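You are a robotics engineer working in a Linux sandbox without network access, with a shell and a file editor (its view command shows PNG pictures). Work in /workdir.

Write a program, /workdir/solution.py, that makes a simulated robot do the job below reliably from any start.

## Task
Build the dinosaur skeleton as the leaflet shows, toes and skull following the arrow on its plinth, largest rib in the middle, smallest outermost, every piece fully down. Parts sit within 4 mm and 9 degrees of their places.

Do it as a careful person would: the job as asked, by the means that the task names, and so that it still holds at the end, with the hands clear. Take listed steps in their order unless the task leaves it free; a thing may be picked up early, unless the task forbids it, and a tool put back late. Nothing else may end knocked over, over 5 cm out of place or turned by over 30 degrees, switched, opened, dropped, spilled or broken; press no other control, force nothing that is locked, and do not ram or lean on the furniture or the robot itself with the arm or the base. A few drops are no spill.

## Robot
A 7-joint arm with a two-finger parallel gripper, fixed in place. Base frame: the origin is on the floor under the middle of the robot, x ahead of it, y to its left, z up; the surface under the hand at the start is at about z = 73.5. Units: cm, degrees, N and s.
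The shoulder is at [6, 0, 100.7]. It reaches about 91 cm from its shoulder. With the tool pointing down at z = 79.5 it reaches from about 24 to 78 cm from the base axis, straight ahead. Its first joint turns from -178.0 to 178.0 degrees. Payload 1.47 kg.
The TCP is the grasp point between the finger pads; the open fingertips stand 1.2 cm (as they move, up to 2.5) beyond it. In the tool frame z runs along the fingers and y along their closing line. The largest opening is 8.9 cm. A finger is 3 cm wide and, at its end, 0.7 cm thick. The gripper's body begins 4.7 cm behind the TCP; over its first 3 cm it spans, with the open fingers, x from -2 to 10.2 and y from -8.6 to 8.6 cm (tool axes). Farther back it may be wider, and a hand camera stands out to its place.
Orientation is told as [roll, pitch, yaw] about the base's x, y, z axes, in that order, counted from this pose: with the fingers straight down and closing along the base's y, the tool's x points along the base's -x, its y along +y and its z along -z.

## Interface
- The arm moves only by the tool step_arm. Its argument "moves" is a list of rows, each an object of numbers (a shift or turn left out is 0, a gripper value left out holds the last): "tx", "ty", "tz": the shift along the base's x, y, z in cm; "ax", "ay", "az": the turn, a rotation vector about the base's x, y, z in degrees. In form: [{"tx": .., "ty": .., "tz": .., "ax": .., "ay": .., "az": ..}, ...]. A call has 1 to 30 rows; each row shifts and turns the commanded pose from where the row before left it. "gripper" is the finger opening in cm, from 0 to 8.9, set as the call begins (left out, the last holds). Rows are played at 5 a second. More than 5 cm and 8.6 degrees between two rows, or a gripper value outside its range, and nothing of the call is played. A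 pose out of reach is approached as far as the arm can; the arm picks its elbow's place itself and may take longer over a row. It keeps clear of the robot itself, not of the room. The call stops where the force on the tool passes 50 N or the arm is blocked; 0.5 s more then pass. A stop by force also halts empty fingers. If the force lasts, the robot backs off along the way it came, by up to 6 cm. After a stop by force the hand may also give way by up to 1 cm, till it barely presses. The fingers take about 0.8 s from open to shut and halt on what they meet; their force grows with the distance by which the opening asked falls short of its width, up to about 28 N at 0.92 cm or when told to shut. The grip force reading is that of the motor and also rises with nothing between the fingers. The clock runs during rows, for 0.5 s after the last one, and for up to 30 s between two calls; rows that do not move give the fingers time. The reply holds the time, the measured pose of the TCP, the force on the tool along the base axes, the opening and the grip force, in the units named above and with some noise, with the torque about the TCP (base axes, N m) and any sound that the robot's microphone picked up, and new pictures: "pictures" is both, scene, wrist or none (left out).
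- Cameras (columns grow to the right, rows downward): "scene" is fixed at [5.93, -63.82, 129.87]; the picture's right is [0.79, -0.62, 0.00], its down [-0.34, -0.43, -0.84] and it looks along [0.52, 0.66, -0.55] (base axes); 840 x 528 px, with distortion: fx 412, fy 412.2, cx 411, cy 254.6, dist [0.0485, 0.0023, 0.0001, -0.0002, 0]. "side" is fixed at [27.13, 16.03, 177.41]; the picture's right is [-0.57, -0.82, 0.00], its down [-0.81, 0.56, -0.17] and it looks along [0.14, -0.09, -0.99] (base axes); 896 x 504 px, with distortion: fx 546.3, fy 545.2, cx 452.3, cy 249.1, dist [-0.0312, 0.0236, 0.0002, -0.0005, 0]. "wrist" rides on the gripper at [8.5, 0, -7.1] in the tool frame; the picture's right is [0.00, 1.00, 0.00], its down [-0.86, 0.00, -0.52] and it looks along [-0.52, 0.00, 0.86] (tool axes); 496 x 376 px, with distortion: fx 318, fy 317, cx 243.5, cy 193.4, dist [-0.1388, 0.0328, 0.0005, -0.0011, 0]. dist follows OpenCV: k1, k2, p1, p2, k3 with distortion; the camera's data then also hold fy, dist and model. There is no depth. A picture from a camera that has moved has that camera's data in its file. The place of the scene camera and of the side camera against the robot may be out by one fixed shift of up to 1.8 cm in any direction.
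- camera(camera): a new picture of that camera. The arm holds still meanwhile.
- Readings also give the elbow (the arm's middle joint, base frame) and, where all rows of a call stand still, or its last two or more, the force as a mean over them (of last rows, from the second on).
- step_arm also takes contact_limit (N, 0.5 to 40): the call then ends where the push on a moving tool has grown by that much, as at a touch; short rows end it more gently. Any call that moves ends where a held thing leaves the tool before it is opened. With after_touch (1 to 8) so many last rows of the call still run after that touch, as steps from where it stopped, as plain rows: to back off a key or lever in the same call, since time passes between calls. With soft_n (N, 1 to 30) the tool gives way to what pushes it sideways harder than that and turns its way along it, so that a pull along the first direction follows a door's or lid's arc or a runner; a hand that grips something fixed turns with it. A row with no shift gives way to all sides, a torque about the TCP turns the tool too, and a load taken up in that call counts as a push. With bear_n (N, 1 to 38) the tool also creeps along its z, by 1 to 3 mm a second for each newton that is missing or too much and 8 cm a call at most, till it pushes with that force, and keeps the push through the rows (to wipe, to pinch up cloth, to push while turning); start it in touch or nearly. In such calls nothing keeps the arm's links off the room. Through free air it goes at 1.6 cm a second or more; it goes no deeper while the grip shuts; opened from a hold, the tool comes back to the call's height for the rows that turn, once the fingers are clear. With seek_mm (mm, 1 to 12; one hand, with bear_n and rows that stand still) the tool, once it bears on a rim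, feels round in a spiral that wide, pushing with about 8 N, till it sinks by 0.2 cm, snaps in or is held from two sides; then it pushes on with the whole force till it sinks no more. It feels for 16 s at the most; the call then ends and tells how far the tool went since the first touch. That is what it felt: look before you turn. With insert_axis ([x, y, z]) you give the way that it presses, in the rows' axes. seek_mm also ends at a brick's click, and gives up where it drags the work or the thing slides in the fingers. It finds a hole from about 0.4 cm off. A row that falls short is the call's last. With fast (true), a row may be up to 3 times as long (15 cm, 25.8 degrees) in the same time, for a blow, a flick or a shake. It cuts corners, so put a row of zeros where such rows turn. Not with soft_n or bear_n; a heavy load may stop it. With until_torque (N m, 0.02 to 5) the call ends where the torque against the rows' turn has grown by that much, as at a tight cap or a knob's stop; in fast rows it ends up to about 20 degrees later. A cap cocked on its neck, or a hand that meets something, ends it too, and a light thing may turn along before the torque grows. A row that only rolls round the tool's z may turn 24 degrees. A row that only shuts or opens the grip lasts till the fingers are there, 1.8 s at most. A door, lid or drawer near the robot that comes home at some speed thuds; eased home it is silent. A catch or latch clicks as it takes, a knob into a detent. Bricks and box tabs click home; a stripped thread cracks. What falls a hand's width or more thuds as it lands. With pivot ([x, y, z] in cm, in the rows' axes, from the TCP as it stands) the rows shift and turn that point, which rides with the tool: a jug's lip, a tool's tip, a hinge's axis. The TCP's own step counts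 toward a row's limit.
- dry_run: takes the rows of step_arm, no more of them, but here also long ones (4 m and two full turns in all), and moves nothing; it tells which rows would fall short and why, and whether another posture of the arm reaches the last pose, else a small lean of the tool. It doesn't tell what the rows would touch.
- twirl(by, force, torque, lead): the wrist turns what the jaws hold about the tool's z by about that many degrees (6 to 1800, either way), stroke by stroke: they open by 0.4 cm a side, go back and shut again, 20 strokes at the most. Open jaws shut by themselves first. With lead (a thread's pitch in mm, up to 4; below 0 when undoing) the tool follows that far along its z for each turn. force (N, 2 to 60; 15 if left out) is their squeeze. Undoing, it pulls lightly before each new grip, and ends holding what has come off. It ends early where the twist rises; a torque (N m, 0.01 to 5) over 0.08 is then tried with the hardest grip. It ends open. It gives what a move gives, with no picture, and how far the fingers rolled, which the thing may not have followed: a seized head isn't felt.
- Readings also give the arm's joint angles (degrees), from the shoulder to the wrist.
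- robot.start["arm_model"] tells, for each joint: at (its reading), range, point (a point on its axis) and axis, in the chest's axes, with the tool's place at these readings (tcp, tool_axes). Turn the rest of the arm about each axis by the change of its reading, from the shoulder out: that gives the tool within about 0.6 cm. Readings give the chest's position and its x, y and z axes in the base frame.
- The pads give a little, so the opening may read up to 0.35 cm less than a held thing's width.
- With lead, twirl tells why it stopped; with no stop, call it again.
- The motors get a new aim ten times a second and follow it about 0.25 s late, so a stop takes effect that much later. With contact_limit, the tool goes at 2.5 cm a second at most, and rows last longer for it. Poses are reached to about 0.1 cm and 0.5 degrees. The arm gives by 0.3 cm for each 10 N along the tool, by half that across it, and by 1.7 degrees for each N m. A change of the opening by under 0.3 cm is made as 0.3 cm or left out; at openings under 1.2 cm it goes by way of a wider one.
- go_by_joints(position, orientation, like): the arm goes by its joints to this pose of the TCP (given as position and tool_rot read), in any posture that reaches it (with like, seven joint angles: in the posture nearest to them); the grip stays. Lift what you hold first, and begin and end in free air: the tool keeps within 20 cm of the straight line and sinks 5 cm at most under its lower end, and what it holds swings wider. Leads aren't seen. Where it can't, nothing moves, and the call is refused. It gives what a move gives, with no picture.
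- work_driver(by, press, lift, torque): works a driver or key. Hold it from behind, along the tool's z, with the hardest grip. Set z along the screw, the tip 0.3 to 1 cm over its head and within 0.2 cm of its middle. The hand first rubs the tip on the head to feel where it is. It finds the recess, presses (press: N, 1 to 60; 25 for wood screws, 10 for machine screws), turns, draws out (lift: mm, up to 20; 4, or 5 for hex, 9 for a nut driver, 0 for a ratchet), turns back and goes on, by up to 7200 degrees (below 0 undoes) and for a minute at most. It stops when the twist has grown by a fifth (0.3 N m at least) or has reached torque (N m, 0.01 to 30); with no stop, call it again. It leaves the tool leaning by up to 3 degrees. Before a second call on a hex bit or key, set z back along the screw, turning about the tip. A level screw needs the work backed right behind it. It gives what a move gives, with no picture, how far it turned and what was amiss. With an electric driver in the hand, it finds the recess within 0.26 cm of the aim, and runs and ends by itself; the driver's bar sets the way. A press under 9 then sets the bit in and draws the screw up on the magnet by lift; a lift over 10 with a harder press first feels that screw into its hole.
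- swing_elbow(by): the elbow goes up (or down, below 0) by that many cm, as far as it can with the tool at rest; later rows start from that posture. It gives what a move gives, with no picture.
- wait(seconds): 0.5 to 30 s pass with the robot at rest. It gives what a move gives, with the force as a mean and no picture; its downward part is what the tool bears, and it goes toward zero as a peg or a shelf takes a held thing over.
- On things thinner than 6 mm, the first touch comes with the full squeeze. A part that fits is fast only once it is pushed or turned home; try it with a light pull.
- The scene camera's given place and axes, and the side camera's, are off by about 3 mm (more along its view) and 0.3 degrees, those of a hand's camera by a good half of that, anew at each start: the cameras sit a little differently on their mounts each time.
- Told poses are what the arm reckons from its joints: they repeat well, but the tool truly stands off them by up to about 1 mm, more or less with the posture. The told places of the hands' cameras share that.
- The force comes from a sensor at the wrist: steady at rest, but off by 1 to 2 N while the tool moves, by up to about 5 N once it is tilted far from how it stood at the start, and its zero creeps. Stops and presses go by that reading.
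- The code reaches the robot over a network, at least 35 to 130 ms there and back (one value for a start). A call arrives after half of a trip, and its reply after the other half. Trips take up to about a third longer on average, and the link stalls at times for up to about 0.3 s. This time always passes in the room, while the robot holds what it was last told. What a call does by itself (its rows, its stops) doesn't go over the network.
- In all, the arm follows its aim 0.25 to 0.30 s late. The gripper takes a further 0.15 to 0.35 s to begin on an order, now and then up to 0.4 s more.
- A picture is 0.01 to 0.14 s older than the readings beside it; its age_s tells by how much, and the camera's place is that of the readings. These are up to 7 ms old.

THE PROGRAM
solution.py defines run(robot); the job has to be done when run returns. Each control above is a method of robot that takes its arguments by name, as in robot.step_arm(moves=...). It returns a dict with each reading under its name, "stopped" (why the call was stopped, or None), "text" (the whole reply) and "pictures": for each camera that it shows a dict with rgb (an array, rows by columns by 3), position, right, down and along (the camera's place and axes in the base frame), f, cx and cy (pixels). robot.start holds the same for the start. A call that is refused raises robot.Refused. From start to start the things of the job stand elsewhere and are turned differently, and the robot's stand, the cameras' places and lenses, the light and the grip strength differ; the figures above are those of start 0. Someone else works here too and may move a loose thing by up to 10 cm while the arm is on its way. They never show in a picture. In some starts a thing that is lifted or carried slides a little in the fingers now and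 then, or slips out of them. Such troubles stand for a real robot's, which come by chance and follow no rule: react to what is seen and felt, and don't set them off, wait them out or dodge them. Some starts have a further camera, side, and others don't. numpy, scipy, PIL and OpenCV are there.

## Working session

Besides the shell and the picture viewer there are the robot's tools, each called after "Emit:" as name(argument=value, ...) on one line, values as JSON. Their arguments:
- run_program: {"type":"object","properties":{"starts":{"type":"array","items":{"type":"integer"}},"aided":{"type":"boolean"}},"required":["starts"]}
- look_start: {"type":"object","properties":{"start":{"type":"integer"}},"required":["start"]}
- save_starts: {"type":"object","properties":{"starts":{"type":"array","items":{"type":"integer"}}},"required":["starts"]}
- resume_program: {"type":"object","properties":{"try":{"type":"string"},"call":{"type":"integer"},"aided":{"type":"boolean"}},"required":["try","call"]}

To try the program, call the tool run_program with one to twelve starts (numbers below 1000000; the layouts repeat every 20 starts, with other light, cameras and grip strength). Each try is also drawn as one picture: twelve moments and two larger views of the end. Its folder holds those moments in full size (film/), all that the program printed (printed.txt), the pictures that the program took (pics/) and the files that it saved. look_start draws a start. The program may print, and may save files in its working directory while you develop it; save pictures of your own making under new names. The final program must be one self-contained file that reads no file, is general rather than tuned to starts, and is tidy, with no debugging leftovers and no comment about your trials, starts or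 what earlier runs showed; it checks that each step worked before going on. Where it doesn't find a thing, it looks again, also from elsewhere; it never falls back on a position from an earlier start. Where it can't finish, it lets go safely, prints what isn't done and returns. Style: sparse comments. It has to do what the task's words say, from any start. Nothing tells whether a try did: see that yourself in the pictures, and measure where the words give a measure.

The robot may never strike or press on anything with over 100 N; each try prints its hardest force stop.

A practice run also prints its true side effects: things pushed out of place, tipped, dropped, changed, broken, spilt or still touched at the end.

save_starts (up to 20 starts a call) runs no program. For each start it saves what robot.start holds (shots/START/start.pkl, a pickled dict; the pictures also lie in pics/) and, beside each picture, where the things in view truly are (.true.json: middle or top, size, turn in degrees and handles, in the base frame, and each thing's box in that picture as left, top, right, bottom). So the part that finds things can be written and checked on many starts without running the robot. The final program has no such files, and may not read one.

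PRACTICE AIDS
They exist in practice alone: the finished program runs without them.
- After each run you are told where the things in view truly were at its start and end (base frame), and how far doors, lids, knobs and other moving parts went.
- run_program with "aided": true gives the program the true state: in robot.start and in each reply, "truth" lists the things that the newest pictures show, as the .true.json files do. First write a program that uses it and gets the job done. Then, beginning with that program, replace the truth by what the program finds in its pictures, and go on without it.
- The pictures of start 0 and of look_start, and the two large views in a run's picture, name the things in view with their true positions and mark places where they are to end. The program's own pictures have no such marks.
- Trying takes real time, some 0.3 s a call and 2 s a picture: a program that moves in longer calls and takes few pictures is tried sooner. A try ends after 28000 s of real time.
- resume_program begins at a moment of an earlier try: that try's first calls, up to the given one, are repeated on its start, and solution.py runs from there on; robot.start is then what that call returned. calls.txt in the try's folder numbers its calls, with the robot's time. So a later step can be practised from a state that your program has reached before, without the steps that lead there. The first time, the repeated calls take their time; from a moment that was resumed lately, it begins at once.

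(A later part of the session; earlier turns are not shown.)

```bash
cd /workdir && for f in runs/041_*/log.txt; do echo $f; grep "scan\|down\|in hand\|inspect" $f | cut -d']' -f2- | sed 's/  */ /g' | cut -c1-170; done
```

```text
runs/041_start515/log.txt
 in hand 0 0 [ 0. 0.03 -1.44]
 scan 0 0 entry [0.01 0.01 1.57] end [0.04 0.04 0.52] F [ 1.16 -0.05 0.17] T [-0. -0.06 0.01] [-0.2 -0.4 -0.3 -0.3 2. -0.5 -0.7 0.2]
 scan -0.08 0 entry [-0.13 0.05 1.64] end [-0.08 0.04 0.94] F [1.7 0.25 4.38] T [ 0. -0.15 0. ] [-0.1 -0.2 -0.1 0.1 4.4]
 scan 0.08 0 entry [ 0.1 -0.04 1.58] end [ 0.05 -0.04 0.45] F [0.01 0.23 0.22] T [-0.04 -0.02 0.01] [ 0.2 0.1 -0. 0.3 0. 0. 0.1 0.2]
 scan -0.16 0 entry [-0.13 -0.02 1.55] end [-0.14 -0.07 1.01] F [2.49 0.15 7.52] T [ 0.03 -0.22 0.01] [-0. 0.2 1.6 2.9 7.5]
 scan 0.16 0 entry [ 0.19 -0.02 1.62] end [ 0.1 -0.01 0.49] F [-0.51 0.08 -0.12] T [-0.04 0.06 0.02] [ 0. 0.1 0.1 0.3 0.5 0. 0.6 -0.1]
 scan -0.26 0 entry [-0.29 0.02 1.58] end [-0.3 0.01 1.07] F [1.43 0.06 4.96] T [ 0.05 -0.08 0.01] [0.1 0.1 0.8 5. ]
 scan 0.26 0 entry [ 0.26 -0.02 1.61] end [ 0.18 -0.03 0.5 ] F [-0.1 0.33 -0.11] T [-0.02 -0.02 0. ] [ 0. -0. 0. 0. 0.2 -0. 0. -0.1]
 scan 0 -0.1 entry [ 0.01 -0.14 1.57] end [-0.01 -0.11 1. ] F [1.72 1.12 6.96] T [ 0.03 -0.08 0.02] [-0.1 -0.2 0.4 2.1 7. ]
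 scan 0 0.1 entry [-0.01 0.09 1.62] end [-0.04 0.07 1.01] F [ 2.19 -0.14 7.77] T [ 0.04 -0.1 0. ] [ 0. -0. 1. 3.1 7.8]
 scan 0 -0.2 entry [-0.01 -0.16 1.64] end [-0.06 -0.13 1. ] F [1.89 0.86 7.6 ] T [ 0.08 -0.13 0. ] [-0.1 0.1 0.1 2.6 7.6]
 scan 0 0.2 entry [-0.02 0.2 1.56] end [-0.03 0.19 1.08] F [0.72 0.1 5.11] T [ 0.06 -0.13 0. ] [0.1 0. 1.4 5.1]
 down -0.3 [ 0.06 -0. 0.89 -0.08 -0.1 -0.2 ] True
 down -0.3 [-0.12 -0.03 1.06 -0.08 -0.2 -0.2 ] True
 down -0.3 [ 0.11 -0. -0.13 -0.08 -0.1 -0.2 ] True
 inspect 0.83 [-0.01 0.02 0.02 0.67 -0.12 -0.21] thin leg True
 in hand 0 0 [-0. 0.05 -0.01]
 scan 0 0 entry [ 0.04 -0. 1.61] end [0.03 0.01 0.51] F [ 0.06 -0.08 -0.19] T [0.04 0. 0. ] [-0.1 -0.1 -0.1 -0.1 -0.1 0. -0.2 -0.2]
 scan -0.08 0 entry [-0.05 -0.02 1.51] end [-0. -0. 0.98] F [ 1.48 -0.17 4.45] T [ 0.01 -0.12 0.01] [ 0. -0.1 0.1 2.4 4.4]
 scan 0.08 0 entry [0.03 0.04 1.53] end [ 0.03 -0.01 0.39] F [-0.13 -0.08 -0.1 ] T [ 0.01 -0.03 0. ] [ 0. -0. 1.7 -0.4 -0.3 -0.2 -0.1 -0.1]
 scan -0.16 0 entry [-0.16 -0.03 1.67] end [-0.22 -0.02 1.18] F [0.81 0.07 4.52] T [-0.01 -0.03 0.01] [-0.1 1.9 4.5]
 scan 0.16 0 entry [0.16 0.02 1.66] end [0.07 0.02 0.49] F [-2.57 0.6 1.28] T [-0. 0.15 -0.01] [ 0.3 0.4 0.4 1.5 -0.3 1.1 1. 1.3]
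 scan -0.26 0 entry [-0.29 -0.03 1.65] end [-0.35 -0.04 1.19] F [1.04 0.01 4.7 ] T [ 0.03 -0.05 0. ] [-0. 2.3 4.7]
 scan 0.26 0 entry [ 0.24 -0. 1.59] end [0.25 0.05 0.42] F [0.16 0.09 0.09] T [-0.03 0.02 -0.01] [-0. 0. -0.1 -0.1 0.2 -0. -0.2 0.1]
 scan 0 -0.1 entry [-0.03 -0.11 1.63] end [-0.06 -0.1 1.19] F [1.09 0.3 4.72] T [ 0.02 -0.05 0. ] [0. 2.1 4.7]
 scan 0 0.1 entry [0. 0.07 1.61] end [-0.03 0.09 1.19] F [1.21 0.02 4.4 ] T [ 0.01 -0.06 0. ] [0.2 1.6 4.4]
 scan 0 -0.2 entry [-0.02 -0.24 1.64] end [-0.07 -0.25 1.19] F [0.51 0.2 4.27] T [-0.07 -0.09 0. ] [0. 1.5 4.3]
 scan 0 0.2 entry [-0.03 0.21 1.6 ] end [-0.14 0.18 1.19] F [2.24 0.39 7.2 ] T [ 0. -0.15 0. ] [0. 0.2 3.5 7.2]
 down -0.3 [-0.02 0.04 1.16 -0.41 0.1 0.3 ] True
 down -0.3 [-0.14 -0. 1.19 -0.41 0.1 0.3 ] True
 down -0.3 [ 0.13 0.01 1. -0.41 0.1 0.3 ] True
 in hand 0 0 [-0. 0. -0.07]
 scan 0 0 entry [ 0.07 -0.03 1.62] end [0.04 0.02 0.4 ] F [ 0.22 -0.14 0.19] T [ 0. -0.02 0.01] [0. 0.2 0.2 0.3 0.4 0.4 0.3 0.2]
 scan -0.08 0 entry [-0.05 -0.04 1.61] end [-0.08 -0.01 0.94] F [3.47 0.31 7.45] T [ 0.01 -0.26 0.01] [0.3 0.2 0.2 0.2 3.5 7.4]
 scan 0.08 0 entry [ 0.08 -0.02 1.64] end [ 0.08 -0.03 0.47] F [-0.09 -0.21 -0.13] T [ 0.01 -0. 0.01] [-0.1 -0. 0. -0.1 -0.1 -0.1 -0.1 -0.1]
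 scan -0.16 0 entry [-0.13 -0.04 1.59] end [-0.18 0.01 0.96] F [ 3.9 -0.31 9.23] T [ 0. -0.19 -0.01] [0.2 0.2 1. 0.9 4. 9.2]
 scan 0.16 0 entry [0.12 0.02 1.59] end [ 0.07 -0.01 0.51] F [-1.88 -0.05 0.08] T [0.02 0.17 0.01] [0.1 0.2 0.2 1.3 2.2 1.1 0.8 0.1]
 scan -0.26 0 entry [-0.3 -0.03 1.63] end [-0.41 -0.06 1.08] F [2.78 0.23 8.77] T [ 0.05 -0.08 0.01] [ 0. -0. -0.1 3.3 8.8]
 scan 0.26 0 entry [ 0.25 -0.01 1.62] end [0.17 0.03 0.46] F [-2.97 -0.36 0.59] T [ 0.04 0.15 -0.01] [ 0. 0. -0.2 0.5 1.8 2. 0.7 0.6]
 scan 0 -0.1 entry [-0.02 -0.08 1.63] end [-0.03 -0.09 1.09] F [ 1.09 -0.15 4.62] T [ 0.08 -0.02 0. ] [-0. -0. 2. 4.6]
 scan 0 0.1 entry [-0.04 0.11 1.61] end [-0.14 0.11 1.09] F [2.53 0.21 8.74] T [ 0.01 -0.12 0.01] [0.2 0.1 0. 3.8 8.7]
 scan 0 -0.2 entry [-0.01 -0.22 1.58] end [-0. -0.21 1.08] F [2.71 0.41 8.13] T [-0.01 -0.13 -0.01] [-0. 0.2 0.2 2.6 8.1]
 scan 0 0.2 entry [-0. 0.24 1.62] end [-0.07 0.23 1.1 ] F [0.94 0.17 4.44] T [ 0.01 -0.04 0. ] [-0.1 0. 1.9 4.4]
 down -0.3 [-0.05 0.03 1.07 0.03 0.1 0. ] True
 down -0.3 [-0.24 0.01 1.09 0.03 0.1 0. ] True
 down -0.3 [0.26 0.05 0.87 0.03 0.1 0.1 ] True
 down -0.3 [ 0.02 -0.1 1.1 0.03 0.1 0. ] True
 down -0.3 [-0.04 0.2 1.1 0.03 0.1 0. ] True
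 in hand 0 0 [-0. -0.04 0.08]
 scan 0 0 entry [-0.02 0.04 1.64] end [-0.04 0.02 0.45] F [0.07 0.33 0.18] T [-0.06 -0. 0. ] [ 0.1 0.1 -0.1 -0.1 1.3 0.1 0.2 0.2]
 scan -0.08 0 entry [-0.06 0.03 1.64] end [-0.13 0.01 1.62] F [2.83 0.34 7.42] T [-0.02 -0.18 0. ] [7.4]
 scan 0.08 0 entry [-0.01 0.01 1.62] end [-0.02 -0.01 1.62] F [3.15 0.31 6.22] T [ 0.04 -0.2 -0.01] [6.2]
 scan -0.16 0 entry [-0.12 0.01 1.62] end [-0.25 -0.01 1.59] F [ 0.7 -0.08 4.4 ] T [-0.02 -0.03 0. ] [4.4]
 scan 0.16 0 entry [ 0.13 -0. 1.58] end [ 0.13 -0.01 1.57] F [2.15 0.15 4.21] T [ 0.05 -0.18 0. ] [4.2]
 scan -0.26 0 entry [-0.17 -0.02 1.54] end [-0.58 -0.01 1.48] F [-0.01 0.29 7.35] T [0.03 0.06 0.01] [2.5 7.4]
 scan 0.26 0 entry [0.41 0.04 1.48] end [0.41 0. 1.46] F [2.13 1.05 7.21] T [ 0.11 -0.3 0.01] [2.1 7.2]
 scan 0 -0.1 entry [ 0.15 -0.07 1.38] end [-0.03 -0.06 1.35] F [1.13 0.19 7.6 ] T [-0.01 -0.02 0.01] [-0. 3.4 7.6]
 scan 0 0.1 entry [0.08 0.13 1.66] end [0.07 0.06 1.32] F [0.84 0.02 4.46] T [-0.01 -0.06 0.01] [1.3 4.5]
 scan 0 -0.2 entry [-0.01 -0.2 1.62] end [-0.09 -0.21 1.34] F [2.6 1.01 9.74] T [ 0.03 -0.19 -0.01] [1.8 3.8 9.7]
 scan 0 0.2 entry [-0.05 0.16 1.68] end [-0.08 0.16 1.33] F [ 2. -0.34 4.15] T [ 0.02 -0.17 0. ] [2.5 4.2]
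 down -0.3 [-0.04 -0.02 1.36 0.06 0.1 -0.1 ] True
 down -0.3 [-0.22 -0.06 1.35 0.06 -0. -0.1 ] True
 down -0.3 [0.21 0.05 1.33 0.06 0.2 0. ] True
 down -0.3 [-0.48 0.04 1.33 -0.04 0.1 0.1 ] True
 down -0.3 [ 0.51 0.04 1.37 -0.24 0.2 0.4 ] True
 put down [-0.04 0.08 0.35 -0.1 0.4 0.2 ]
 in hand 0 0 [ 0. 0.02 -0.09]
 scan 0 0 entry [-0.03 -0. 1.66] end [ 0.04 -0.02 0.43] F [ 0.11 -0.17 -0.09] T [0.01 0.02 0.01] [-0. -0.1 0. 0. 0.1 0.1 0. -0.1]
 scan -0.08 0 entry [-0.02 0. 1.65] end [-0.01 0.02 0.95] F [1.72 0.15 4.13] T [-0.02 -0.12 0. ] [-0.1 -0.1 -0.1 1.9 4.1]
 scan 0.08 0 entry [0.11 0.04 1.59] end [0.1 0.03 0.45] F [-0.09 0.04 -0.26] T [ 0.03 -0. 0. ] [-0.4 0.1 -0. -0.1 -0.1 -0.1 -0.2 -0.3]
 scan -0.16 0 entry [-0.12 -0.04 1.59] end [-0.22 -0.03 1.12] F [0.87 0.04 4.64] T [-0.03 -0.05 0. ] [-0. 0. 1.8 4.6]
 scan 0.16 0 entry [0.14 0.01 1.54] end [0.12 0.02 0.53] F [-0.23 -0.01 0.26] T [0.02 0.01 0. ] [0.2 0.1 0.1 0.2 0.4 0.2 0.1 0.3]
 scan -0.26 0 entry [-0.23 -0.03 1.59] end [-0.3 -0.04 1.1 ] F [1.86 0.32 6.29] T [-0.01 -0.08 0. ] [-0.1 0.1 2.5 6.3]
 scan 0.26 0 entry [0.23 0.02 1.64] end [0.15 0.02 0.45] F [-0.33 -0.24 0.15] T [ 0.07 -0.02 0.01] [ 0.1 0.1 0.2 0.3 -0.2 -0.1 -0.2 0.1]
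 scan 0 -0.1 entry [ 0.04 -0.12 1.65] end [ 0.02 -0.09 0.97] F [1.2 1.46 6.57] T [ 0.21 -0.09 -0.01] [0.3 0.3 0.3 2.6 6.6]
 scan 0 0.1 entry [0.06 0.1 1.62] end [-0. 0.01 0.97] F [ 2.32 -0.25 6.12] T [-0. -0.12 0.01] [0.1 0.1 0.3 2.7 6.1]
 scan 0 -0.2 entry [ 0.01 -0.19 1.59] end [-0.04 -0.19 1.12] F [1.65 0.35 6.65] T [-0.04 -0.11 0.02] [0.1 0.2 1.8 6.6]
 scan 0 0.2 entry [0.03 0.23 1.59] end [-0.01 0.22 1.12] F [1.29 0.16 4.11] T [ 0.01 -0.07 0. ] [0.1 0.1 0.6 4.1]
 down -0.3 [ 0.06 0.02 0.91 0.03 -0.3 0.2 ] True
 down -0.3 [-0.1 0. 1.04 0.03 -0.4 0.2 ] True
 down -0.3 [ 0.09 0. -0.07 0.03 -0.4 0.2 ] False
 inspect 0.84 [-0.03 0. -0.01 0.92 -0.06 -0.13] thick leg True
runs/041_start520/log.txt
 in hand 0 0 [-0. -0.01 -0.15]
 scan 0 0 entry [0.07 0.02 1.49] end [0.05 0.01 0.84] F [ 2.49 -0.21 4.54] T [ 0.01 -0. 0. ] [ 0. -0. -0.2 -0. -0. 4.5]
 scan -0.08 0 entry [-0.08 -0.04 1.56] end [-0.18 -0.02 1.01] F [2.55 0.17 8.23] T [-0.03 -0.05 0.01] [0.3 0.2 0.1 2.7 8.2]
 scan 0.08 0 entry [ 0.08 -0. 1.53] end [ 0.11 -0.02 0.43] F [-0.41 -0.03 -0.37] T [-0. -0.08 0.01] [-0.2 0.2 0.2 0.2 0.5 2.4 -0.3 -0.4]
 scan -0.16 0 entry [-0.13 0.04 1.66] end [-0.07 -0.05 0.94] F [ 2.16 -0.04 6.26] T [-0. -0.11 0. ] [0.2 0.2 0.8 2.3 6.3]
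 scan 0.16 0 entry [0.07 0.03 1.61] end [ 0.11 -0.01 0.45] F [ 0.2 -0.06 0.31] T [ 0.01 0.04 -0.01] [0.3 0.4 0.7 0.7 1.7 3.1 1.7 0.3]
 scan -0.26 0 entry [-0.26 -0. 1.62] end [-0.33 -0.04 1.04] F [1.3 0.81 7.79] T [ 0.06 -0.12 0.01] [-0.4 0. 0.1 3.5 7.8]
 scan 0.26 0 entry [0.27 0.02 1.62] end [0.17 0.01 0.35] F [-1.03 -0.57 0. ] T [-0.03 0.09 -0.01] [-0.2 -0.4 -0.4 0.2 0.6 1. 0.8 0. ]
 scan 0 -0.1 entry [-0.05 -0.09 1.61] end [-0.05 -0.1 1.01] F [ 1.69 -0.27 4.07] T [-0.01 0.01 -0.01] [0.2 0.3 0.1 4.1]
 scan 0 0.1 entry [0.05 0.11 1.63] end [0.02 0.12 1. ] F [2.46 0.13 5.5 ] T [-0.03 -0.09 0. ] [ 0. -0.1 0.6 0.5 5.5]
 scan 0 -0.2 entry [ 0.03 -0.23 1.55] end [-0. -0.18 1.02] F [ 2.17 -0.43 7.42] T [ 0.07 -0.19 0. ] [-0.4 -0.4 -0.4 2.1 7.4]
 scan 0 0.2 entry [-0. 0.22 1.63] end [-0.07 0.24 1.03] F [2.81 0.46 8.55] T [-0.12 0.01 0.01] [-0.2 0.2 -0.2 1.8 8.6]
 down -0.3 [-0.01 -0.01 1. 0.22 0.1 -0.3 ] True
 down -0.3 [-0.17 -0.04 1.02 0.22 0.1 -0.3 ] True
 down -0.3 [ 0.13 -0.03 0.83 0.22 0.1 -0.3 ] True
 in hand 0 0 [ 0. 0.03 -0.05]
 scan 0 0 entry [ 0.04 -0.01 1.61] end [-0.05 -0.02 0.89] F [ 1.9 -0.03 4.44] T [-0.01 -0.09 0. ] [ 0.2 -0.2 -0.2 -0.3 4.4]
 scan -0.08 0 entry [-0.09 0.04 1.58] end [-0.18 0.03 0.96] F [0.31 1.02 4.33] T [ 0.04 -0.1 0. ] [ 0.3 0.2 -0.1 -0.1 4.3]
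 scan 0.08 0 entry [0.07 0.02 1.64] end [0.11 0.02 0.75] F [ 3.59 -0.15 7.73] T [-0.01 -0.17 0. ] [-0.5 -0.3 -0.1 -0.1 0.3 2.6 7.7]
 scan -0.16 0 entry [-0.19 -0. 1.55] end [-0.25 0.01 0.95] F [1.03 0.4 4.22] T [-0.08 -0.08 0.01] [-0.1 0.1 0. -0. 4.2]
 scan 0.16 0 entry [ 0.11 -0.03 1.58] end [ 0.13 -0. 0.47] F [-0.17 -0.12 0.07] T [ 0.03 -0. -0.01] [0. 0.5 0.8 0.4 0. 0.3 0. 0.1]
 scan -0.26 0 entry [-0.23 -0.06 1.6 ] end [-0.3 -0.04 0.97] F [ 1.3 -0.43 5.93] T [ 0.05 -0.11 -0.01] [0.2 0.3 0.2 1.1 5.9]
 scan 0.26 0 entry [ 0.26 -0.03 1.57] end [0.18 0.02 0.46] F [-2.28 -0.58 0.55] T [-0. 0.21 0. ] [-0. -0.3 0.1 0.1 0.1 1.1 0.9 0.5]
 scan 0 -0.1 entry [ 0.01 -0.12 1.55] end [-0.06 -0.09 0.96] F [ 2.43 -0.5 9.25] T [-0.15 -0.05 0. ] [-0.1 -0.1 -0.1 0.6 2.3 9.2]
 scan 0 0.1 entry [-0.01 0.15 1.56] end [-0.05 0.15 0.95] F [ 2.25 -0.15 5.46] T [-0.03 -0.05 0. ] [ 0.3 -0.2 -0.3 0.4 5.5]
 scan 0 -0.2 entry [-0.03 -0.18 1.63] end [-0.11 -0.22 0.96] F [ 3.16 0.12 11.03] T [-0.04 -0.07 0. ] [ 0.1 0.6 -0.1 -0. 2.7 11. ]
 scan 0 0.2 entry [0.05 0.19 1.56] end [-0.06 0.22 0.96] F [ 1.1 -0.23 4.05] T [ 0.01 -0.03 0. ] [0.2 0.2 0.1 0.1 4. ]
 down -0.3 [-0.02 -0.03 0.96 0.3 -0.2 0.3 ] True
 down -0.3 [-0.29 0.03 0.97 0.3 -0.2 0.3 ] True
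 down -0.3 [ 0.28 0.02 -0.25 0.3 -0.2 0.3 ] False
 inspect 0.74 [ 0.06 0.02 -0.01 0.45 0.23 0.12] thin leg True
 in hand 0 0 [-0. -0. -0.08]
 scan 0 0 entry [0.09 0.01 1.56] end [0.05 0.02 0.66] F [ 1.53 -0.56 4.13] T [ 0.04 -0.04 0.01] [ 0.3 0.2 -0.3 0.8 0.8 4.1]
 scan -0.08 0 entry [-0.1 0.02 1.54] end [-0.07 0.02 0.97] F [2.83 0.02 5.01] T [0. 0.05 0.01] [0.5 0.3 0.3 1.9 5. ]
 scan 0.08 0 entry [0.09 0.03 1.58] end [0.11 0.02 0.53] F [ 0.18 -0.02 0.28] T [-0.02 0.04 0.01] [-0.1 -0.2 -0.2 0. 0.2 0.2 0.1 0.3]
 scan -0.16 0 entry [-0.16 0.05 1.6 ] end [-0.23 0.05 1.1 ] F [1.32 0.4 5.04] T [-0.05 -0.07 0. ] [0.2 0.2 1.2 5. ]
 scan 0.16 0 entry [0.19 0.01 1.55] end [0.13 0.03 0.51] F [-1.26 -0.28 0.11] T [0.03 0.06 0. ] [-0.2 0.1 0.1 1.6 3. 0.7 0.4 0.1]
 scan -0.26 0 entry [-0.25 0. 1.61] end [-0.26 0. 1.08] F [ 1.39 -0.12 4.47] T [ 0.05 -0.12 0. ] [-0. -0.3 0.1 4.5]
 scan 0.26 0 entry [0.25 0.02 1.58] end [ 0.2 -0.01 0.51] F [0.08 0.33 0.1 ] T [-0.03 0.05 -0.01] [ 0.2 0.2 -0.1 -0.2 -0.2 -0.1 0. 0.1]
 scan 0 -0.1 entry [-0.01 -0.09 1.66] end [-0.01 -0.04 0.99] F [2.59 0.14 6.76] T [ 0.09 -0.09 -0.01] [-0.1 -0.4 1.2 1.1 6.8]
 scan 0 0.1 entry [-0.01 0.08 1.66] end [0.03 0.09 0.99] F [2.67 0.39 7.45] T [-0.06 -0.15 -0.01] [0.3 0.9 1.7 2.9 7.4]
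 scan 0 -0.2 entry [ 0.04 -0.24 1.64] end [-0.05 -0.26 1.09] F [1.04 0.4 5.05] T [-0.05 -0.09 0.01] [0. 0.1 1.3 5. ]
 scan 0 0.2 entry [0.04 0.19 1.63] end [-0.03 0.17 1.09] F [1.07 0.1 4.69] T [-0.01 -0.11 -0.01] [0.2 0.1 0.7 4.7]
 down -0.3 [ 0.07 0. 0.97 0.25 -0.2 -0.1 ] True
 down -0.3 [-0.14 0.02 1.1 -0.25 -0.2 -0.1 ] True
 down -0.3 [ 0.05 -0.02 0.94 -0.25 -0.2 -0.1 ] True
 in hand 0 0 [ 0. -0. -0.05]
 scan 0 0 entry [-0. -0.05 1.58] end [0.03 0.02 0.85] F [ 3.33 -0.19 6.53] T [ 0.05 -0.15 -0.01] [-0.2 0. -0.3 -0.1 3.2 6.5]
 scan -0.08 0 entry [-0.02 0. 1.67] end [0.01 0.01 0.85] F [2.53 0.35 7.58] T [-0.05 -0.18 0.01] [-0.2 0.2 0.1 0.4 3. 7.6]
 scan 0.08 0 entry [0.06 0. 1.57] end [ 0.09 -0.03 0.47] F [ 0.4 -0.58 -0.59] T [0.1 0.07 0.01] [-0.2 -0.5 -0.5 0.4 -0.3 -0.4 -0.4 -0.6]
 scan -0.16 0 entry [-0.15 0.03 1.61] end [-0.22 -0.02 1.05] F [ 1.47 -0.49 4.34] T [ 0.07 -0.02 0. ] [0.3 0.5 0.2 4.3]
 scan 0.16 0 entry [0.14 0.02 1.62] end [0.14 0.03 0.4 ] F [ 0.32 -0.22 0.23] T [0.02 0.02 0.01] [0. 0.3 0.4 0.3 0.9 0.5 0.2 0.2]
 scan -0.26 0 entry [-0.3 0.01 1.59] end [-0.38 -0. 1.03] F [2.42 0.13 7.34] T [-0.01 -0.01 0. ] [-0. 0.1 0.1 2.2 7.3]
 scan 0.26 0 entry [0.3 0.01 1.62] end [0.2 0.02 0.49] F [-0.32 -0.1 0.31] T [0.02 0.03 0. ] [0.4 0.4 0.5 0.5 1.2 2.3 0.2 0.3]
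 scan 0 -0.1 entry [ 0.01 -0.03 1.54] end [ 0.07 -0.02 0.9 ] F [3.66 0.2 9.22] T [-0.04 -0.24 -0.01] [ 0. 0.4 0.2 -0.1 2.5 9.2]
 scan 0 0.1 entry [-0.01 0.14 1.64] end [0.04 0.04 0.9 ] F [ 2.92 -0.23 6.39] T [ 0.01 -0.19 0. ] [ 0.1 -0.1 -0.1 -0.5 2.8 6.4]
 scan 0 -0.2 entry [-0. -0.14 1.64] end [-0.1 -0.16 1.03] F [ 2.73 -0.34 6.75] T [ 0.05 -0.2 0. ] [-0. -0. -0.3 3.2 6.7]
 scan 0 0.2 entry [0.04 0.22 1.58] end [-0.02 0.11 0.94] F [ 1.71 -2.6 5.7 ] T [-0.09 -0.03 0. ] [-0. 0.1 -0.1 2.3 5.7]
 down -0.3 [-0.02 0. 0.96 -0.14 0.1 0.2 ] True
 down -0.3 [-0.23 0.01 1.01 -0.14 0.2 0.2 ] True
 down -0.3 [ 0.19 -0.02 -0.18 -0.14 0.1 0.2 ] False
 inspect 0.86 [ 0.04 -0.03 0.03 0.61 0.22 -0.2 ] thick leg True
runs/041_start526/log.txt
 in hand 0 0 [-0. 0.01 -0.42]
 scan 0 0 entry [-0.03 -0.03 1.62] end [-0.11 0.04 0.61] F [-1.65 -0.76 5.41] T [0.02 0.12 0. ] [0. 0.1 0. 0. 0.2 0.2 2.2 5.4]
 scan -0.08 0 entry [-0.09 -0.04 1.58] end [-0.12 0. 0.56] F [-0.73 -0.07 2.38] T [0.03 0.04 0. ] [ 0.1 -0. 0.1 0. 0. 0.1 0.5 2.4]
 scan 0.08 0 entry [ 0.1 -0.02 1.63] end [-0.04 -0.01 0.63] F [-1.82 0.01 5.54] T [0.02 0.13 0. ] [0.3 0.3 0.3 0.3 0.3 1. 2.6 5.5]
 scan -0.16 0 entry [-0.17 0. 1.65] end [-0.15 0.06 0.67] F [-1.1 -2.11 5.57] T [-0.12 0.07 0.01] [0.2 0.2 0.1 0.1 0.1 0.1 3.4 5.6]
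 scan 0.16 0 entry [0.17 0.06 1.63] end [0.06 0.02 0.71] F [-1.73 -0.74 4.12] T [-0.05 0.1 -0.02] [0.2 0.2 0.2 0.1 0.1 1.4 4.1]
 scan -0.26 0 entry [-0.25 -0.01 1.61] end [-0.17 0.03 0.54] F [ 0.74 -0.31 2.72] T [-0.03 -0.06 0.02] [ 0. -0. -0. -0. -0. 0.1 0.6 2.7]
< truncated lines 155-161 >
...0. 0.3 ] True
 down -0.3 [ 0.11 0.01 0.75 0.28 -0. 0.3 ] True
 in hand 0 0 [ 0. -0.04 0.05]
 scan 0 0 entry [-0.02 0.02 1.55] end [-0.15 0.02 0.56] F [-2.14 -0.4 4.59] T [-0.02 0.1 0. ] [-0. -0.1 -0. -0. -0. 0.5 2.1 4.6]
 scan -0.08 0 entry [-0.06 -0.06 1.55] end [-0.09 0.05 0.56] F [-1.16 -2.15 6.13] T [-0.15 0. -0.01] [0.1 0.1 0.1 0.1 0.1 0. 2.9 6.1]
 scan 0.08 0 entry [0.04 0.01 1.58] end [0.03 0.09 0.68] F [-1.59 -2.49 7.2 ] T [-0.16 0.06 0.02] [-0. 0.1 0. -0.1 0.1 0.2 2.8 7.2]
 scan -0.16 0 entry [-0.15 0.02 1.61] end [-0.16 0.01 0.44] F [-0.13 0.12 -0.06] T [-0.02 -0.04 0. ] [ 0.2 0. -0. 0. -0.1 -0.1 0.1 -0.1]
 scan 0.16 0 entry [0.17 0.03 1.6 ] end [0.17 0.09 0.76] F [-0.7 -1.18 6.05] T [-0.07 0.03 0.01] [0. 0.1 0.2 0.1 0.1 2.1 6. ]
 scan -0.26 0 entry [-0.22 -0.01 1.64] end [-0.19 0.02 0.48] F [ 0.12 -0.08 -0.08] T [-0. 0.03 -0.01] [ 0. 0.1 0.1 0.1 -0.1 -0.1 0. -0.1]
 scan 0.26 0 entry [ 0.21 -0.03 1.59] end [0.23 0.08 0.75] F [-0.77 -1.7 5.47] T [-0.07 0.05 -0.01] [0.1 0.1 0. 0.1 0.1 2.9 5.5]
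 scan 0 -0.1 entry [ 0.02 -0.08 1.65] end [-0.05 -0.05 0.63] F [-1.68 -0.29 5.73] T [0. 0.07 0. ] [0. 0.2 0.1 0.1 0.1 0.1 2.6 5.7]
 scan 0 0.1 entry [-0.02 0.08 1.62] end [0. 0.15 0.77] F [-0.52 -0.65 6.04] T [-0.06 0.06 0. ] [-0. -0. 0. 0. -0. 2.2 6. ]
 scan 0 -0.2 entry [ 0.01 -0.24 1.64] end [-0.01 -0.1 0.63] F [-1.51 0.13 5.64] T [0.03 0.07 0.01] [0.2 0.2 0.1 0.2 0.1 1.5 2.6 5.6]
 scan 0 0.2 entry [0.03 0.21 1.57] end [0.03 0.27 0.78] F [ 0.17 -0.81 5.41] T [-0.04 -0.01 0. ] [-0. -0. 0. 0.1 0.1 2.7 5.4]
 down -0.3 [ 0.02 -0.02 0.71 0.01 0.2 -0.2 ] True
 down -0.3 [-0.2 -0.01 0.74 0.01 0.2 -0.2 ] True
 down -0.3 [ 0.28 0.01 0.76 0.01 0.2 -0.2 ] True
 down -0.3 [-0.04 -0.15 0.54 0.01 0.3 -0.1 ] True
 down -0.3 [ 0.05 0.12 0.77 0.01 0.2 -0.2 ] True
 in hand 0 0 [0. 0.01 0.02]
 scan 0 0 entry [0.03 0.05 1.55] end [-0.01 0.07 0.68] F [-0.93 -1.43 6.05] T [-0.13 0.02 -0.01] [0. 0.1 0.2 0.1 0.1 0.3 2.7 6. ]
 scan -0.08 0 entry [-0.07 -0.01 1.58] end [-0.11 0.06 0.56] F [-1.01 -0.65 3.08] T [-0.06 0.06 0.02] [0.1 0.1 0. 0.1 0.1 0. 0.1 3.1]
 scan 0.08 0 entry [0.09 0.05 1.55] end [0.07 0.14 0.72] F [-2.3 -1.99 8.61] T [-0.11 0.1 -0.01] [0.1 0.2 0.3 0.2 0.3 0.3 3.7 8.6]
 scan -0.16 0 entry [-0.14 0.04 1.59] end [-0.19 0.02 0.47] F [0.48 0.1 0.15] T [-0.01 -0.03 0. ] [0.3 0.3 0.2 0.2 0.2 0.2 0.2 0.2]
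 scan 0.16 0 entry [ 0.14 -0.05 1.55] end [0.18 0.08 0.75] F [-1.36 -2.38 9.93] T [-0.13 0.02 -0.01] [ 0.1 0. 0. -0. -0. 0.4 3.6 9.9]
 scan -0.26 0 entry [-0.28 -0.03 1.57] end [-0.2 -0.01 0.44] F [0.38 0.21 0.21] T [-0. -0.1 0.01] [0.2 0.2 0.3 0.2 0.2 0.2 0.3 0.2]
 scan 0.26 0 entry [0.26 0.02 1.62] end [0.26 0.08 0.75] F [-0.43 -0.72 4.41] T [-0.02 0. -0.01] [-0. -0. 0.1 0.2 0.2 1.8 4.4]
 scan 0 -0.1 entry [ 0.06 -0.11 1.55] end [-0.08 -0. 0.6 ] F [-1.78 -0.58 5.79] T [-0.03 0.09 -0.03] [0.1 0.2 0.2 0.2 0.1 0.8 2.8 5.8]
 scan 0 0.1 entry [0.03 0.07 1.59] end [-0.01 0.21 0.75] F [-1.41 -2.77 8.58] T [-0.17 0.08 -0.01] [0.1 0.2 0.3 0.2 0.2 0.2 3.6 8.6]
 scan 0 -0.2 entry [ 0.02 -0.14 1.59] end [-0.01 -0.11 0.63] F [-0.72 0.24 3.85] T [ 0.04 0.05 -0.01] [0.1 0.1 0.2 0.2 0.2 0.4 0.8 3.8]
 scan 0 0.2 entry [0.03 0.27 1.5 ] end [0.05 0.3 0.74] F [-1.35 -2.39 7.06] T [-0.12 0.06 0.02] [0.1 0. 0. 0. 0. 0. 3.6 7.1]
 down -0.3 [ 0.01 0.04 0.67 0.08 -0.1 -0.2 ] True
 down -0.3 [-0.09 0. 0.56 0.08 -0.1 -0.2 ] True
 down -0.3 [ 0.18 -0.02 0.75 0.08 -0.1 -0.2 ] True
 down -0.3 [-0.34 0.02 0.65 0.08 -0.2 -0.2 ] True
 down -0.3 [ 0.39 0.02 0.73 0.08 -0.1 -0.2 ] True
 put down [ 0.01 0.01 -1.42 0.1 -0.1 0.1 ]
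 in hand 0 0 [ 0. -0.01 -0.02]
 scan 0 0 entry [ 0.06 -0.03 1.59] end [ 0.01 -0.01 0.42] F [-0.03 0.26 0. ] T [-0.04 -0.02 -0.01] [-0. 0.1 0.1 0. 0. 0.1 0. 0. ]
 scan -0.08 0 entry [-0. -0.02 1.61] end [-0. -0.02 0.41] F [0.08 0.07 0.06] T [ 0. -0.01 0.01] [ 0.1 0.1 0. 0.1 0. -0.1 -0.1 0.1]
 scan 0.08 0 entry [0.05 0. 1.65] end [0.04 0.04 0.94] F [-1.08 -0.64 4.15] T [-0.04 0.05 0.01] [0.2 0.2 0.1 2.3 4.1]
 scan -0.16 0 entry [-0.14 0.01 1.61] end [-0.11 0.02 0.38] F [-0.04 -0.15 0.18] T [ 0.03 -0.02 0. ] [ 0.1 0.1 0.8 0.9 3.2 -0.1 0.2 0.2]
 scan 0.16 0 entry [ 0.13 -0. 1.62] end [0.07 0.04 1.05] F [-1.56 -0.36 4.05] T [-0.02 0.13 0. ] [0.2 0.2 2.3 4. ]
 scan -0.26 0 entry [-0.24 -0.01 1.63] end [-0.13 0.03 0.93] F [ 1.4 -0.57 4.81] T [ 0. -0.09 -0.02] [0.1 0.1 0.1 2.5 4.8]
 scan 0.26 0 entry [0.29 0.02 1.53] end [0.28 0.06 1.13] F [-0.01 -0.21 5.67] T [-0.02 -0.06 0. ] [0.2 0. 2.6 5.7]
 scan 0 -0.1 entry [-0.04 -0.11 1.59] end [-0.05 -0.11 0.43] F [-0.13 -0.03 -0.14] T [-0.01 -0.01 0.01] [ 0. 0.1 1.1 1.8 3.5 -0.5 0. -0.1]
 scan 0 0.1 entry [-0.05 0.11 1.6 ] end [-0.03 -0. 0.93] F [-0.55 -1.94 5.48] T [-0.18 0.01 -0.01] [0. 0.1 2.4 5.5]
 scan 0 -0.2 entry [ 0.02 -0.17 1.62] end [ 0. -0.09 0.41] F [-0.17 0.19 0.1 ] T [ 0.04 -0.01 0.01] [ 0. 0.1 1.5 2.2 2.7 0.1 -0. 0.1]
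 scan 0 0.2 entry [-0.03 0.15 1.61] end [-0.01 0.26 1.15] F [-0.43 -0.9 5.82] T [-0.06 0.07 0.01] [0.1 0.1 2.6 5.8]
 down -0.3 [ 0.05 -0.01 1.03 0.13 -0. 0.1 ] True
 down -0.3 [-0.09 0.09 1.1 0.13 -0. 0.2 ] True
 down -0.3 [ 0.12 0.05 1.11 -0.07 0.1 0. ] True
 in hand 0 0 [ 0. -0.05 -0.07]
 scan 0 0 entry [0.01 0.02 1.55] end [ 0.01 -0. 0.42] F [-0.09 0.1 0.06] T [-0.02 0.02 0. ] [0. 0. 0.1 0.1 0.5 3.4 0. 0.1]
 scan -0.08 0 entry [-0.07 0.04 1.65] end [-0.08 0.05 0.52] F [ 0.22 -0.48 0.44] T [-0.04 -0.04 0. ] [ 0.1 0.1 0.1 1.9 2. -0. 0.6 0.4]
 scan 0.08 0 entry [ 0.04 -0. 1.57] end [-0.03 -0. 0.82] F [-1.81 -0.33 4.24] T [-0.04 0.08 -0.01] [0. 0.1 0.3 0.7 2.4 4.2]
 scan -0.16 0 entry [-0.19 -0.07 1.58] end [-0.07 -0.01 0.86] F [ 1.52 -0.28 4.83] T [-0.02 -0.06 0.01] [0.2 0.1 0.2 0.1 2.6 4.8]
 scan 0.16 0 entry [ 0.12 -0.04 1.64] end [0.16 0.03 0.96] F [-1.65 -3.07 8.75] T [-0.19 0.11 0.03] [0. 0. 0. 0. 3. 8.8]
 scan -0.26 0 entry [-0.31 0.01 1.62] end [-0.21 0.02 1. ] F [ 1.17 -0.58 5.08] T [-0.05 -0.09 0.01] [0.1 0.2 0.2 1.8 5.1]
 scan 0.26 0 entry [ 0.28 -0.01 1.63] end [0.3 0.1 1.05] F [-0.62 -0.85 6.59] T [-0.04 -0.03 -0.01] [0.2 0.2 0.2 2.8 6.6]
 scan 0 -0.1 entry [ 0.02 -0.1 1.61] end [-0.03 -0.03 0.43] F [-0.42 0.08 0.06] T [-0.03 -0.01 0.02] [-0. -0. 0.1 0.1 2. 0. 0.2 0.1]
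 scan 0 0.1 entry [0.02 0.09 1.63] end [0.02 0.23 1.07] F [-0.59 -1.39 6.49] T [-0.03 0.1 0. ] [0.1 0.1 0.1 2.9 6.5]
 scan 0 -0.2 entry [-0.04 -0.18 1.61] end [ 0. -0.23 1.07] F [-0.38 -0.34 4.26] T [-0.04 0.09 0.02] [0. 0.1 2. 4.3]
 scan 0 0.2 entry [-0.01 0.25 1.64] end [0.02 0.34 1.09] F [-1.03 -1.09 6.62] T [-0.1 0.15 -0.01] [0.1 0.1 0.1 3.1 6.6]
 down -0.3 [-0.02 0.02 -0.14 -0.22 0.2 -0.2 ] False
 inspect 0.86 [ 0.01 0.01 0.02 0.34 -0.31 -0.07] thin leg True
 in hand 0 0 [ 0. -0.04 -0.41]
 scan 0 0 entry [0. 0.02 1.65] end [-0.06 0.07 0.59] F [-0.87 -1.42 5.45] T [-0.11 0.02 0. ] [ 0. 0. 0. -0. -0. 0.1 2.7 5.4]
 scan -0.08 0 entry [-0.14 0.02 1.56] end [-0.11 -0.01 0.43] F [-0.23 -0.12 0.05] T [ 0.03 -0.02 0. ] [0. 0.1 0.1 0.1 0.1 0.1 0.1 0. ]
 scan 0.08 0 entry [0.19 0. 1.55] end [0.17 0.07 0.76] F [-0.37 -1.3 5.8 ] T [-0.06 -0.04 0. ] [-0. -0. -0. 0.1 0. 3.2 5.8]
 scan -0.16 0 entry [-0.19 -0.01 1.64] end [-0.16 0.05 0.47] F [0.05 0.09 0.25] T [-0.02 0.01 0. ] [0. 0.1 0. 0.1 0.2 0.1 0.3 0.2]
 scan 0.16 0 entry [0.16 0.04 1.62] end [0.21 0.11 0.77] F [-0.4 -1.18 6.41] T [-0.05 -0.02 0. ] [0.1 0.1 0.1 0.1 0.1 1.7 6.4]
 scan -0.26 0 entry [-0.3 -0. 1.63] end [-0.21 0.01 0.51] F [0.83 0.38 1.42] T [ 0.02 -0.05 -0.01] [0. 0.1 0.1 0.1 0. 0.1 0.1 1.4]
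 scan 0.26 0 entry [0.28 0.04 1.53] end [0.29 0.08 0.76] F [-0.3 -0.91 4.18] T [-0.04 -0.01 0. ] [ 0.1 0.1 0.1 -0. 0. 1. 4.2]
 scan 0 -0.1 entry [-0.01 -0.14 1.58] end [-0.06 -0.07 0.57] F [-0.94 0.77 4.79] T [ 0.03 0.01 -0.01] [0.1 0. 0.1 0.2 0.2 0.2 1.8 4.8]
 scan 0 0.1 entry [-0.02 0.02 1.65] end [-0.02 0.08 0.77] F [-0.37 -0.96 4.22] T [-0.05 -0.02 0.02] [0.1 0.2 0.2 0.2 0.2 0.8 4.2]
 scan 0 -0.2 entry [-0.04 -0.2 1.55] end [-0.09 -0.14 0.58] F [-1.36 0.01 4.71] T [0.07 0.07 0. ] [ 0.1 0.1 0.1 -0. 0. 1.4 2.6 4.7]
 scan 0 0.2 entry [0.01 0.23 1.54] end [0.02 0.29 0.77] F [-0.16 -0.98 4.49] T [-0.05 -0.02 -0.01] [-0. 0. 0.1 0.1 0.1 1.3 4.5]
 down -0.3 [-0.02 -0.02 0.71 0.02 -0. 0.2 ] True
 down -0.3 [-0.07 -0.05 0.7 0.02 -0. 0.2 ] True
 down -0.3 [ 0.03 -0.04 0.7 0.02 -0. 0.2 ] True
 in hand 0 0 [0. 0.01 0.06]
 scan 0 0 entry [ 0.1 -0.02 1.61] end [-0.04 0.04 0.63] F [-1.52 -1.31 6.32] T [-0.07 0.07 -0.01] [ 0. 0.1 0. -0. 0. 0. 3.5 6.3]
 scan -0.08 0 entry [-0.05 0.01 1.54] end [-0.07 -0.01 0.52] F [-0.25 -0.07 0.05] T [0.02 0.01 0. ] [0.2 0. 0.2 0.2 0.1 1.8 1.8 0. ]
 scan 0.08 0 entry [0.1 0.04 1.66] end [0.06 0.09 0.75] F [-0.3 -1.18 4.06] T [-0.1 0.08 0.01] [0.2 0.2 0.3 0.3 0.8 0.8 4.1]
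 scan -0.16 0 entry [-0.18 -0.03 1.6 ] end [-0.14 0.02 0.46] F [-0.13 0.05 0.17] T [-0.02 -0.04 -0.01] [0. 0.1 0.2 0.2 0.2 2.5 2. 0.2]
 scan 0.16 0 entry [0.15 0.01 1.58] end [0.2 0.14 0.79] F [-0.58 -2.08 8.37] T [-0.06 -0.03 -0.01] [0.1 0.2 0.2 0.3 1.7 3. 8.4]
 scan -0.26 0 entry [-0.24 0.03 1.64] end [-0.19 0.05 0.4 ] F [ 1.27 -1.23 -0.55] T [-0.1 -0.07 0.01] [ 0.2 0.2 0. 0. 0.1 0.7 3.5 -0.6]
 scan 0.26 0 entry [ 0.3 -0.01 1.66] end [0.31 0.08 0.8 ] F [-0.21 -1.73 6.41] T [-0.1 0.03 0. ] [0.1 0.1 0.1 0.2 0.2 2.8 6.4]
 scan 0 -0.1 entry [-0.03 -0.08 1.65] end [-0.11 -0.05 0.33] F [-1.23 2.26 0.84] T [0.1 0.07 0.02] [0.1 0.3 0.3 0.2 0.3 0.4 2.7 0.8]
 scan 0 0.1 entry [0. 0.15 1.65] end [0.04 0.16 0.8 ] F [-1.14 -1.31 7.83] T [-0.04 -0.01 0.01] [0.1 0.2 0.3 0.3 0.6 2.7 7.8]
 scan 0 -0.2 entry [-0.03 -0.23 1.56] end [-0.08 -0.12 0.56] F [-1.01 -0.21 2.65] T [-0.01 0.06 0. ] [-0. 0.1 0.1 0.2 0.2 0. -0. 2.6]
 scan 0 0.2 entry [-0.03 0.3 1.57] end [0.03 0.28 0.79] F [-0.74 -0.75 6.44] T [-0.05 -0. 0. ] [0.1 0.1 0.1 0.2 0.1 2.6 6.4]
 down -0.3 [-0.08 0.05 0.79 0. 0.2 -0.1 ] True
 down -0.3 [-0.21 -0.08 0.58 0. 0.2 -0.1 ] True
 down -0.3 [ 0.21 0.01 0.78 0. 0.2 -0.2 ] True
 down -0.3 [-0.08 -0.14 0.6 0. 0.3 -0.2 ] True
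 down -0.3 [ 0.04 0.16 0.78 0. 0.2 -0.1 ] True
 in hand 0 0 [ 0. -0.02 -0.01]
 scan 0 0 entry [ 0. -0.01 1.59] end [-0.08 0.02 0.54] F [-1.35 -1.25 5.72] T [-0.05 0.04 0. ] [0.1 0.1 0.1 0.1 0.1 0.1 2.4 5.7]
 scan -0.08 0 entry [-0.1 0.02 1.59] end [-0.08 0.03 0.36] F [-0.09 -0.3 0.11] T [-0.03 -0.02 0.01] [0.1 0.2 0.2 0.2 0.2 1.5 2.7 0.1]
 scan 0.08 0 entry [ 0.03 -0.02 1.64] end [0.01 0.05 0.61] F [-0.82 -1.04 3.58] T [-0.08 0.03 0.01] [0.2 0.1 0.1 0.2 0.3 0.5 0.5 3.6]
 scan -0.16 0 entry [-0.16 0.03 1.55] end [-0.12 0. 0.46] F [ 0.2 -0.08 0.09] T [ 0.01 -0.03 0.01] [0.1 0.2 0.2 0.1 0.2 0.2 0.1 0.1]
 scan 0.16 0 entry [0.18 0.01 1.62] end [0.09 0.09 0.67] F [-1.51 -2.22 7.58] T [-0.09 0.07 0. ] [0.1 0.3 0.2 0.4 0.5 0.4 3.2 7.6]
 scan -0.26 0 entry [-0.24 0.03 1.56] end [-0.13 0.03 0.54] F [ 0.66 -0.81 3.08] T [-0.05 -0.05 0.01] [-0. 0.1 0.1 0.1 0.1 0. 2.2 3.1]
 scan 0.26 0 entry [ 0.31 -0.03 1.57] end [0.25 0.04 0.77] F [-0.19 -1.22 6.12] T [-0.08 0.01 -0.01] [ 0.1 0.1 0. 0. -0. 2.5 6.1]
 scan 0 -0.1 entry [ 0.03 -0.08 1.58] end [-0.01 -0.04 0.57] F [-0.67 0.15 2.33] T [-0.02 0.09 0.01] [ 0.1 -0. 0.1 0.2 0.2 0.2 1. 2.3]
 scan 0 0.1 entry [0.02 0.15 1.59] end [0.04 0.3 0.78] F [-0.02 -1.3 8.43] T [-0.06 -0.06 0. ] [0. 0.1 0.2 0.2 0.2 0.2 3.8 8.4]
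 scan 0 -0.2 entry [-0.01 -0.17 1.56] end [-0.03 -0.09 0.55] F [-1.01 2.54 2.08] T [0.16 0.04 0.02] [0.1 0.1 0.1 0. 0.2 2.1 1. 2.1]
 scan 0 0.2 entry [0.03 0.2 1.64] end [0.05 0.26 0.77] F [-0.35 -0.9 6.6 ] T [-0.06 -0.02 0. ] [0.1 0.2 0. 0. 0.2 2.5 6.6]
 down -0.3 [ 0.02 0.01 0.76 0.17 -0. 0.1 ] True
 down -0.3 [-0.13 -0.05 0.69 0.17 -0. 0.1 ] True
 down -0.3 [ 0.16 0.02 0.75 0.17 -0. 0.1 ] True
 down -0.3 [-0.43 0.01 0.74 0.17 -0. 0.1 ] True
 down -0.3 [ 0.43 0.04 0.76 0.17 -0. 0.1 ] True
 put down [-0.03 -0.06 -1.44 -0.1 -0. -0.1 ]
 in hand 0 0 [ 0. -0.04 0.06]
 scan 0 0 entry [0.03 0.02 1.56] end [0.04 0.03 0.44] F [ 0.16 -0.05 0.2 ] T [0.02 0.02 0. ] [0.1 0.2 0.3 0.2 0.1 0.2 0.2 0.2]
 scan -0.08 0 entry [-0.08 0.05 1.58] end [-0.08 0. 0.48] F [-0.11 -0.05 0.16] T [ 0.01 -0.02 0. ] [0.1 0.1 1.2 2.6 1.7 0.1 0.1 0.2]
 scan 0.08 0 entry [0.03 0.05 1.63] end [0.04 0.09 0.45] F [-0.12 0.07 0.11] T [-0.01 -0.04 0. ] [0.2 0.6 1.1 2. 0. 0.3 0.2 0.1]
 scan -0.16 0 entry [-0.12 -0.04 1.67] end [-0.08 -0.01 0.47] F [0.18 0.17 0.23] T [ 0.01 -0.05 0.01] [0.2 0.2 1. 3.1 0.4 0.3 0.3 0.2]
 scan 0.16 0 entry [ 0.13 -0.03 1.64] end [0.01 0.04 1.03] F [-1.49 -0.49 4.07] T [-0.01 0.13 0.01] [0.1 0.2 2.4 4.1]
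 scan -0.26 0 entry [-0.24 -0.02 1.68] end [-0.12 0.05 1.02] F [ 1.46 -2.13 8.26] T [-0.12 -0.13 0.01] [0.1 0.2 1.8 3.9 8.3]
 scan 0.26 0 entry [ 0.22 -0. 1.63] end [0.21 0.05 1.21] F [-0.31 -0.68 4.59] T [-0.04 0. 0.01] [0.2 2.2 4.6]
 scan 0 -0.1 entry [-0.03 -0.1 1.59] end [-0.05 -0.05 0.4 ] F [-0.05 0.55 0.22] T [ 0.03 -0.01 0.01] [0.1 0.3 0.7 0.3 0.1 1.2 0.3 0.2]
 scan 0 0.1 entry [0. 0.03 1.62] end [0.04 0.08 0.43] F [0.11 0.23 0.18] T [-0.03 0.02 -0.01] [0.2 0.6 3.5 3.5 0.2 0.3 0.1 0.2]
 scan 0 -0.2 entry [ 0.02 -0.17 1.62] end [ 0.02 -0.03 0.98] F [-0.21 -0.62 4.61] T [0.14 0.02 0.02] [0.1 2.6 4.6]
 scan 0 0.2 entry [-0. 0.14 1.66] end [0. 0.19 1.24] F [-0.1 -0.56 4.51] T [-0.02 0.02 0.02] [-0. 2.1 4.5]
 down -0.3 [ 0.05 0.09 1.22 -0.21 0.2 -0.1 ] True
 down -0.3 [-0.14 -0.05 1.16 -0.21 0.2 -0.1 ] True
 down -0.3 [ 0.06 0.07 1.22 -0.21 0.2 -0.1 ] True
 in hand 0 0 [-0. 0. -0.12]
 scan 0 0 entry [0.01 0.06 1.53] end [-0.02 0.03 0.48] F [-0.05 0.09 0.13] T [-0.01 0.02 -0.01] [ 0.2 0.2 0.4 2.3 -0. 0.2 0.1 0.1]
 scan -0.08 0 entry [-0.1 -0.03 1.58] end [-0.15 -0.01 0.42] F [0.23 0.07 0.09] T [-0. -0.04 0.01] [0.3 0.4 0.3 0.3 0.3 0.6 1.1 0.1]
 scan 0.08 0 entry [0.08 0.02 1.54] end [-0.04 0.01 0.91] F [-1.73 -0.58 4.29] T [-0.05 0.12 0. ] [0.1 0.2 0.2 2.3 4.3]
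 scan -0.16 0 entry [-0.12 0. 1.63] end [-0.09 -0.07 0.48] F [0.06 0.08 0.16] T [ 0.01 0. -0.01] [0.1 0.2 0.2 0.2 0.2 0.3 0.2 0.2]
 scan 0.16 0 entry [0.24 0.08 1.64] end [0.19 0.12 1.06] F [-0.41 -1.93 8.08] T [-0.18 0.02 0. ] [0.2 0. 0.3 2.6 8.1]
 scan -0.26 0 entry [-0.32 -0.05 1.58] end [-0.27 -0.05 0.49] F [ 0.23 -0.01 0.18] T [-0.01 -0.03 0.01] [0.1 0.1 0.2 1.7 4. 3.8 0.1 0.2]
 scan 0.26 0 entry [0.27 0.03 1.6 ] end [0.31 0.06 1.05] F [-0.48 -1.23 7.5 ] T [-0.04 0.01 0. ] [0.1 0.2 1.9 2.7 7.5]
 scan 0 -0.1 entry [-0.03 -0.16 1.67] end [-0.12 -0.02 0.84] F [-2.96 -0.74 6.21] T [-0.04 0.12 -0.01] [0.1 0.1 0.3 1.7 3.7 6.2]
 scan 0 0.1 entry [-0.06 0.11 1.6 ] end [-0.03 0.24 1.07] F [-0.57 -1.49 8.35] T [-0.07 0.09 -0.01] [0.1 0.1 0.7 3.8 8.4]
 scan 0 -0.2 entry [ 0.03 -0.17 1.62] end [-0.04 -0.09 0.82] F [-2.87 -1.08 5.71] T [0. 0.13 0. ] [0.2 0.2 0.2 0.2 2.4 5.7]
 scan 0 0.2 entry [-0.09 0.19 1.54] end [-0.09 0.29 1.08] F [-0.47 -1.49 7.96] T [-0.12 0.04 -0.01] [0.2 0.2 0.4 2.8 8. ]
 down -0.3 [ 0.03 0.06 1.09 -0.1 0. -0.1 ] True
 down -0.3 [-0.25 0.06 1.06 -0.1 0. -0.1 ] True
 down -0.3 [ 0.2 -0.05 0.99 -0.1 0. -0.1 ] True
 down -0.3 [ 0.03 -0.15 -0.12 -0.1 0. -0.1 ] False
 inspect 0.83 [ 0.03 0.02 0.23 -0.11 -0.07 0.2 ] thick leg True
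```

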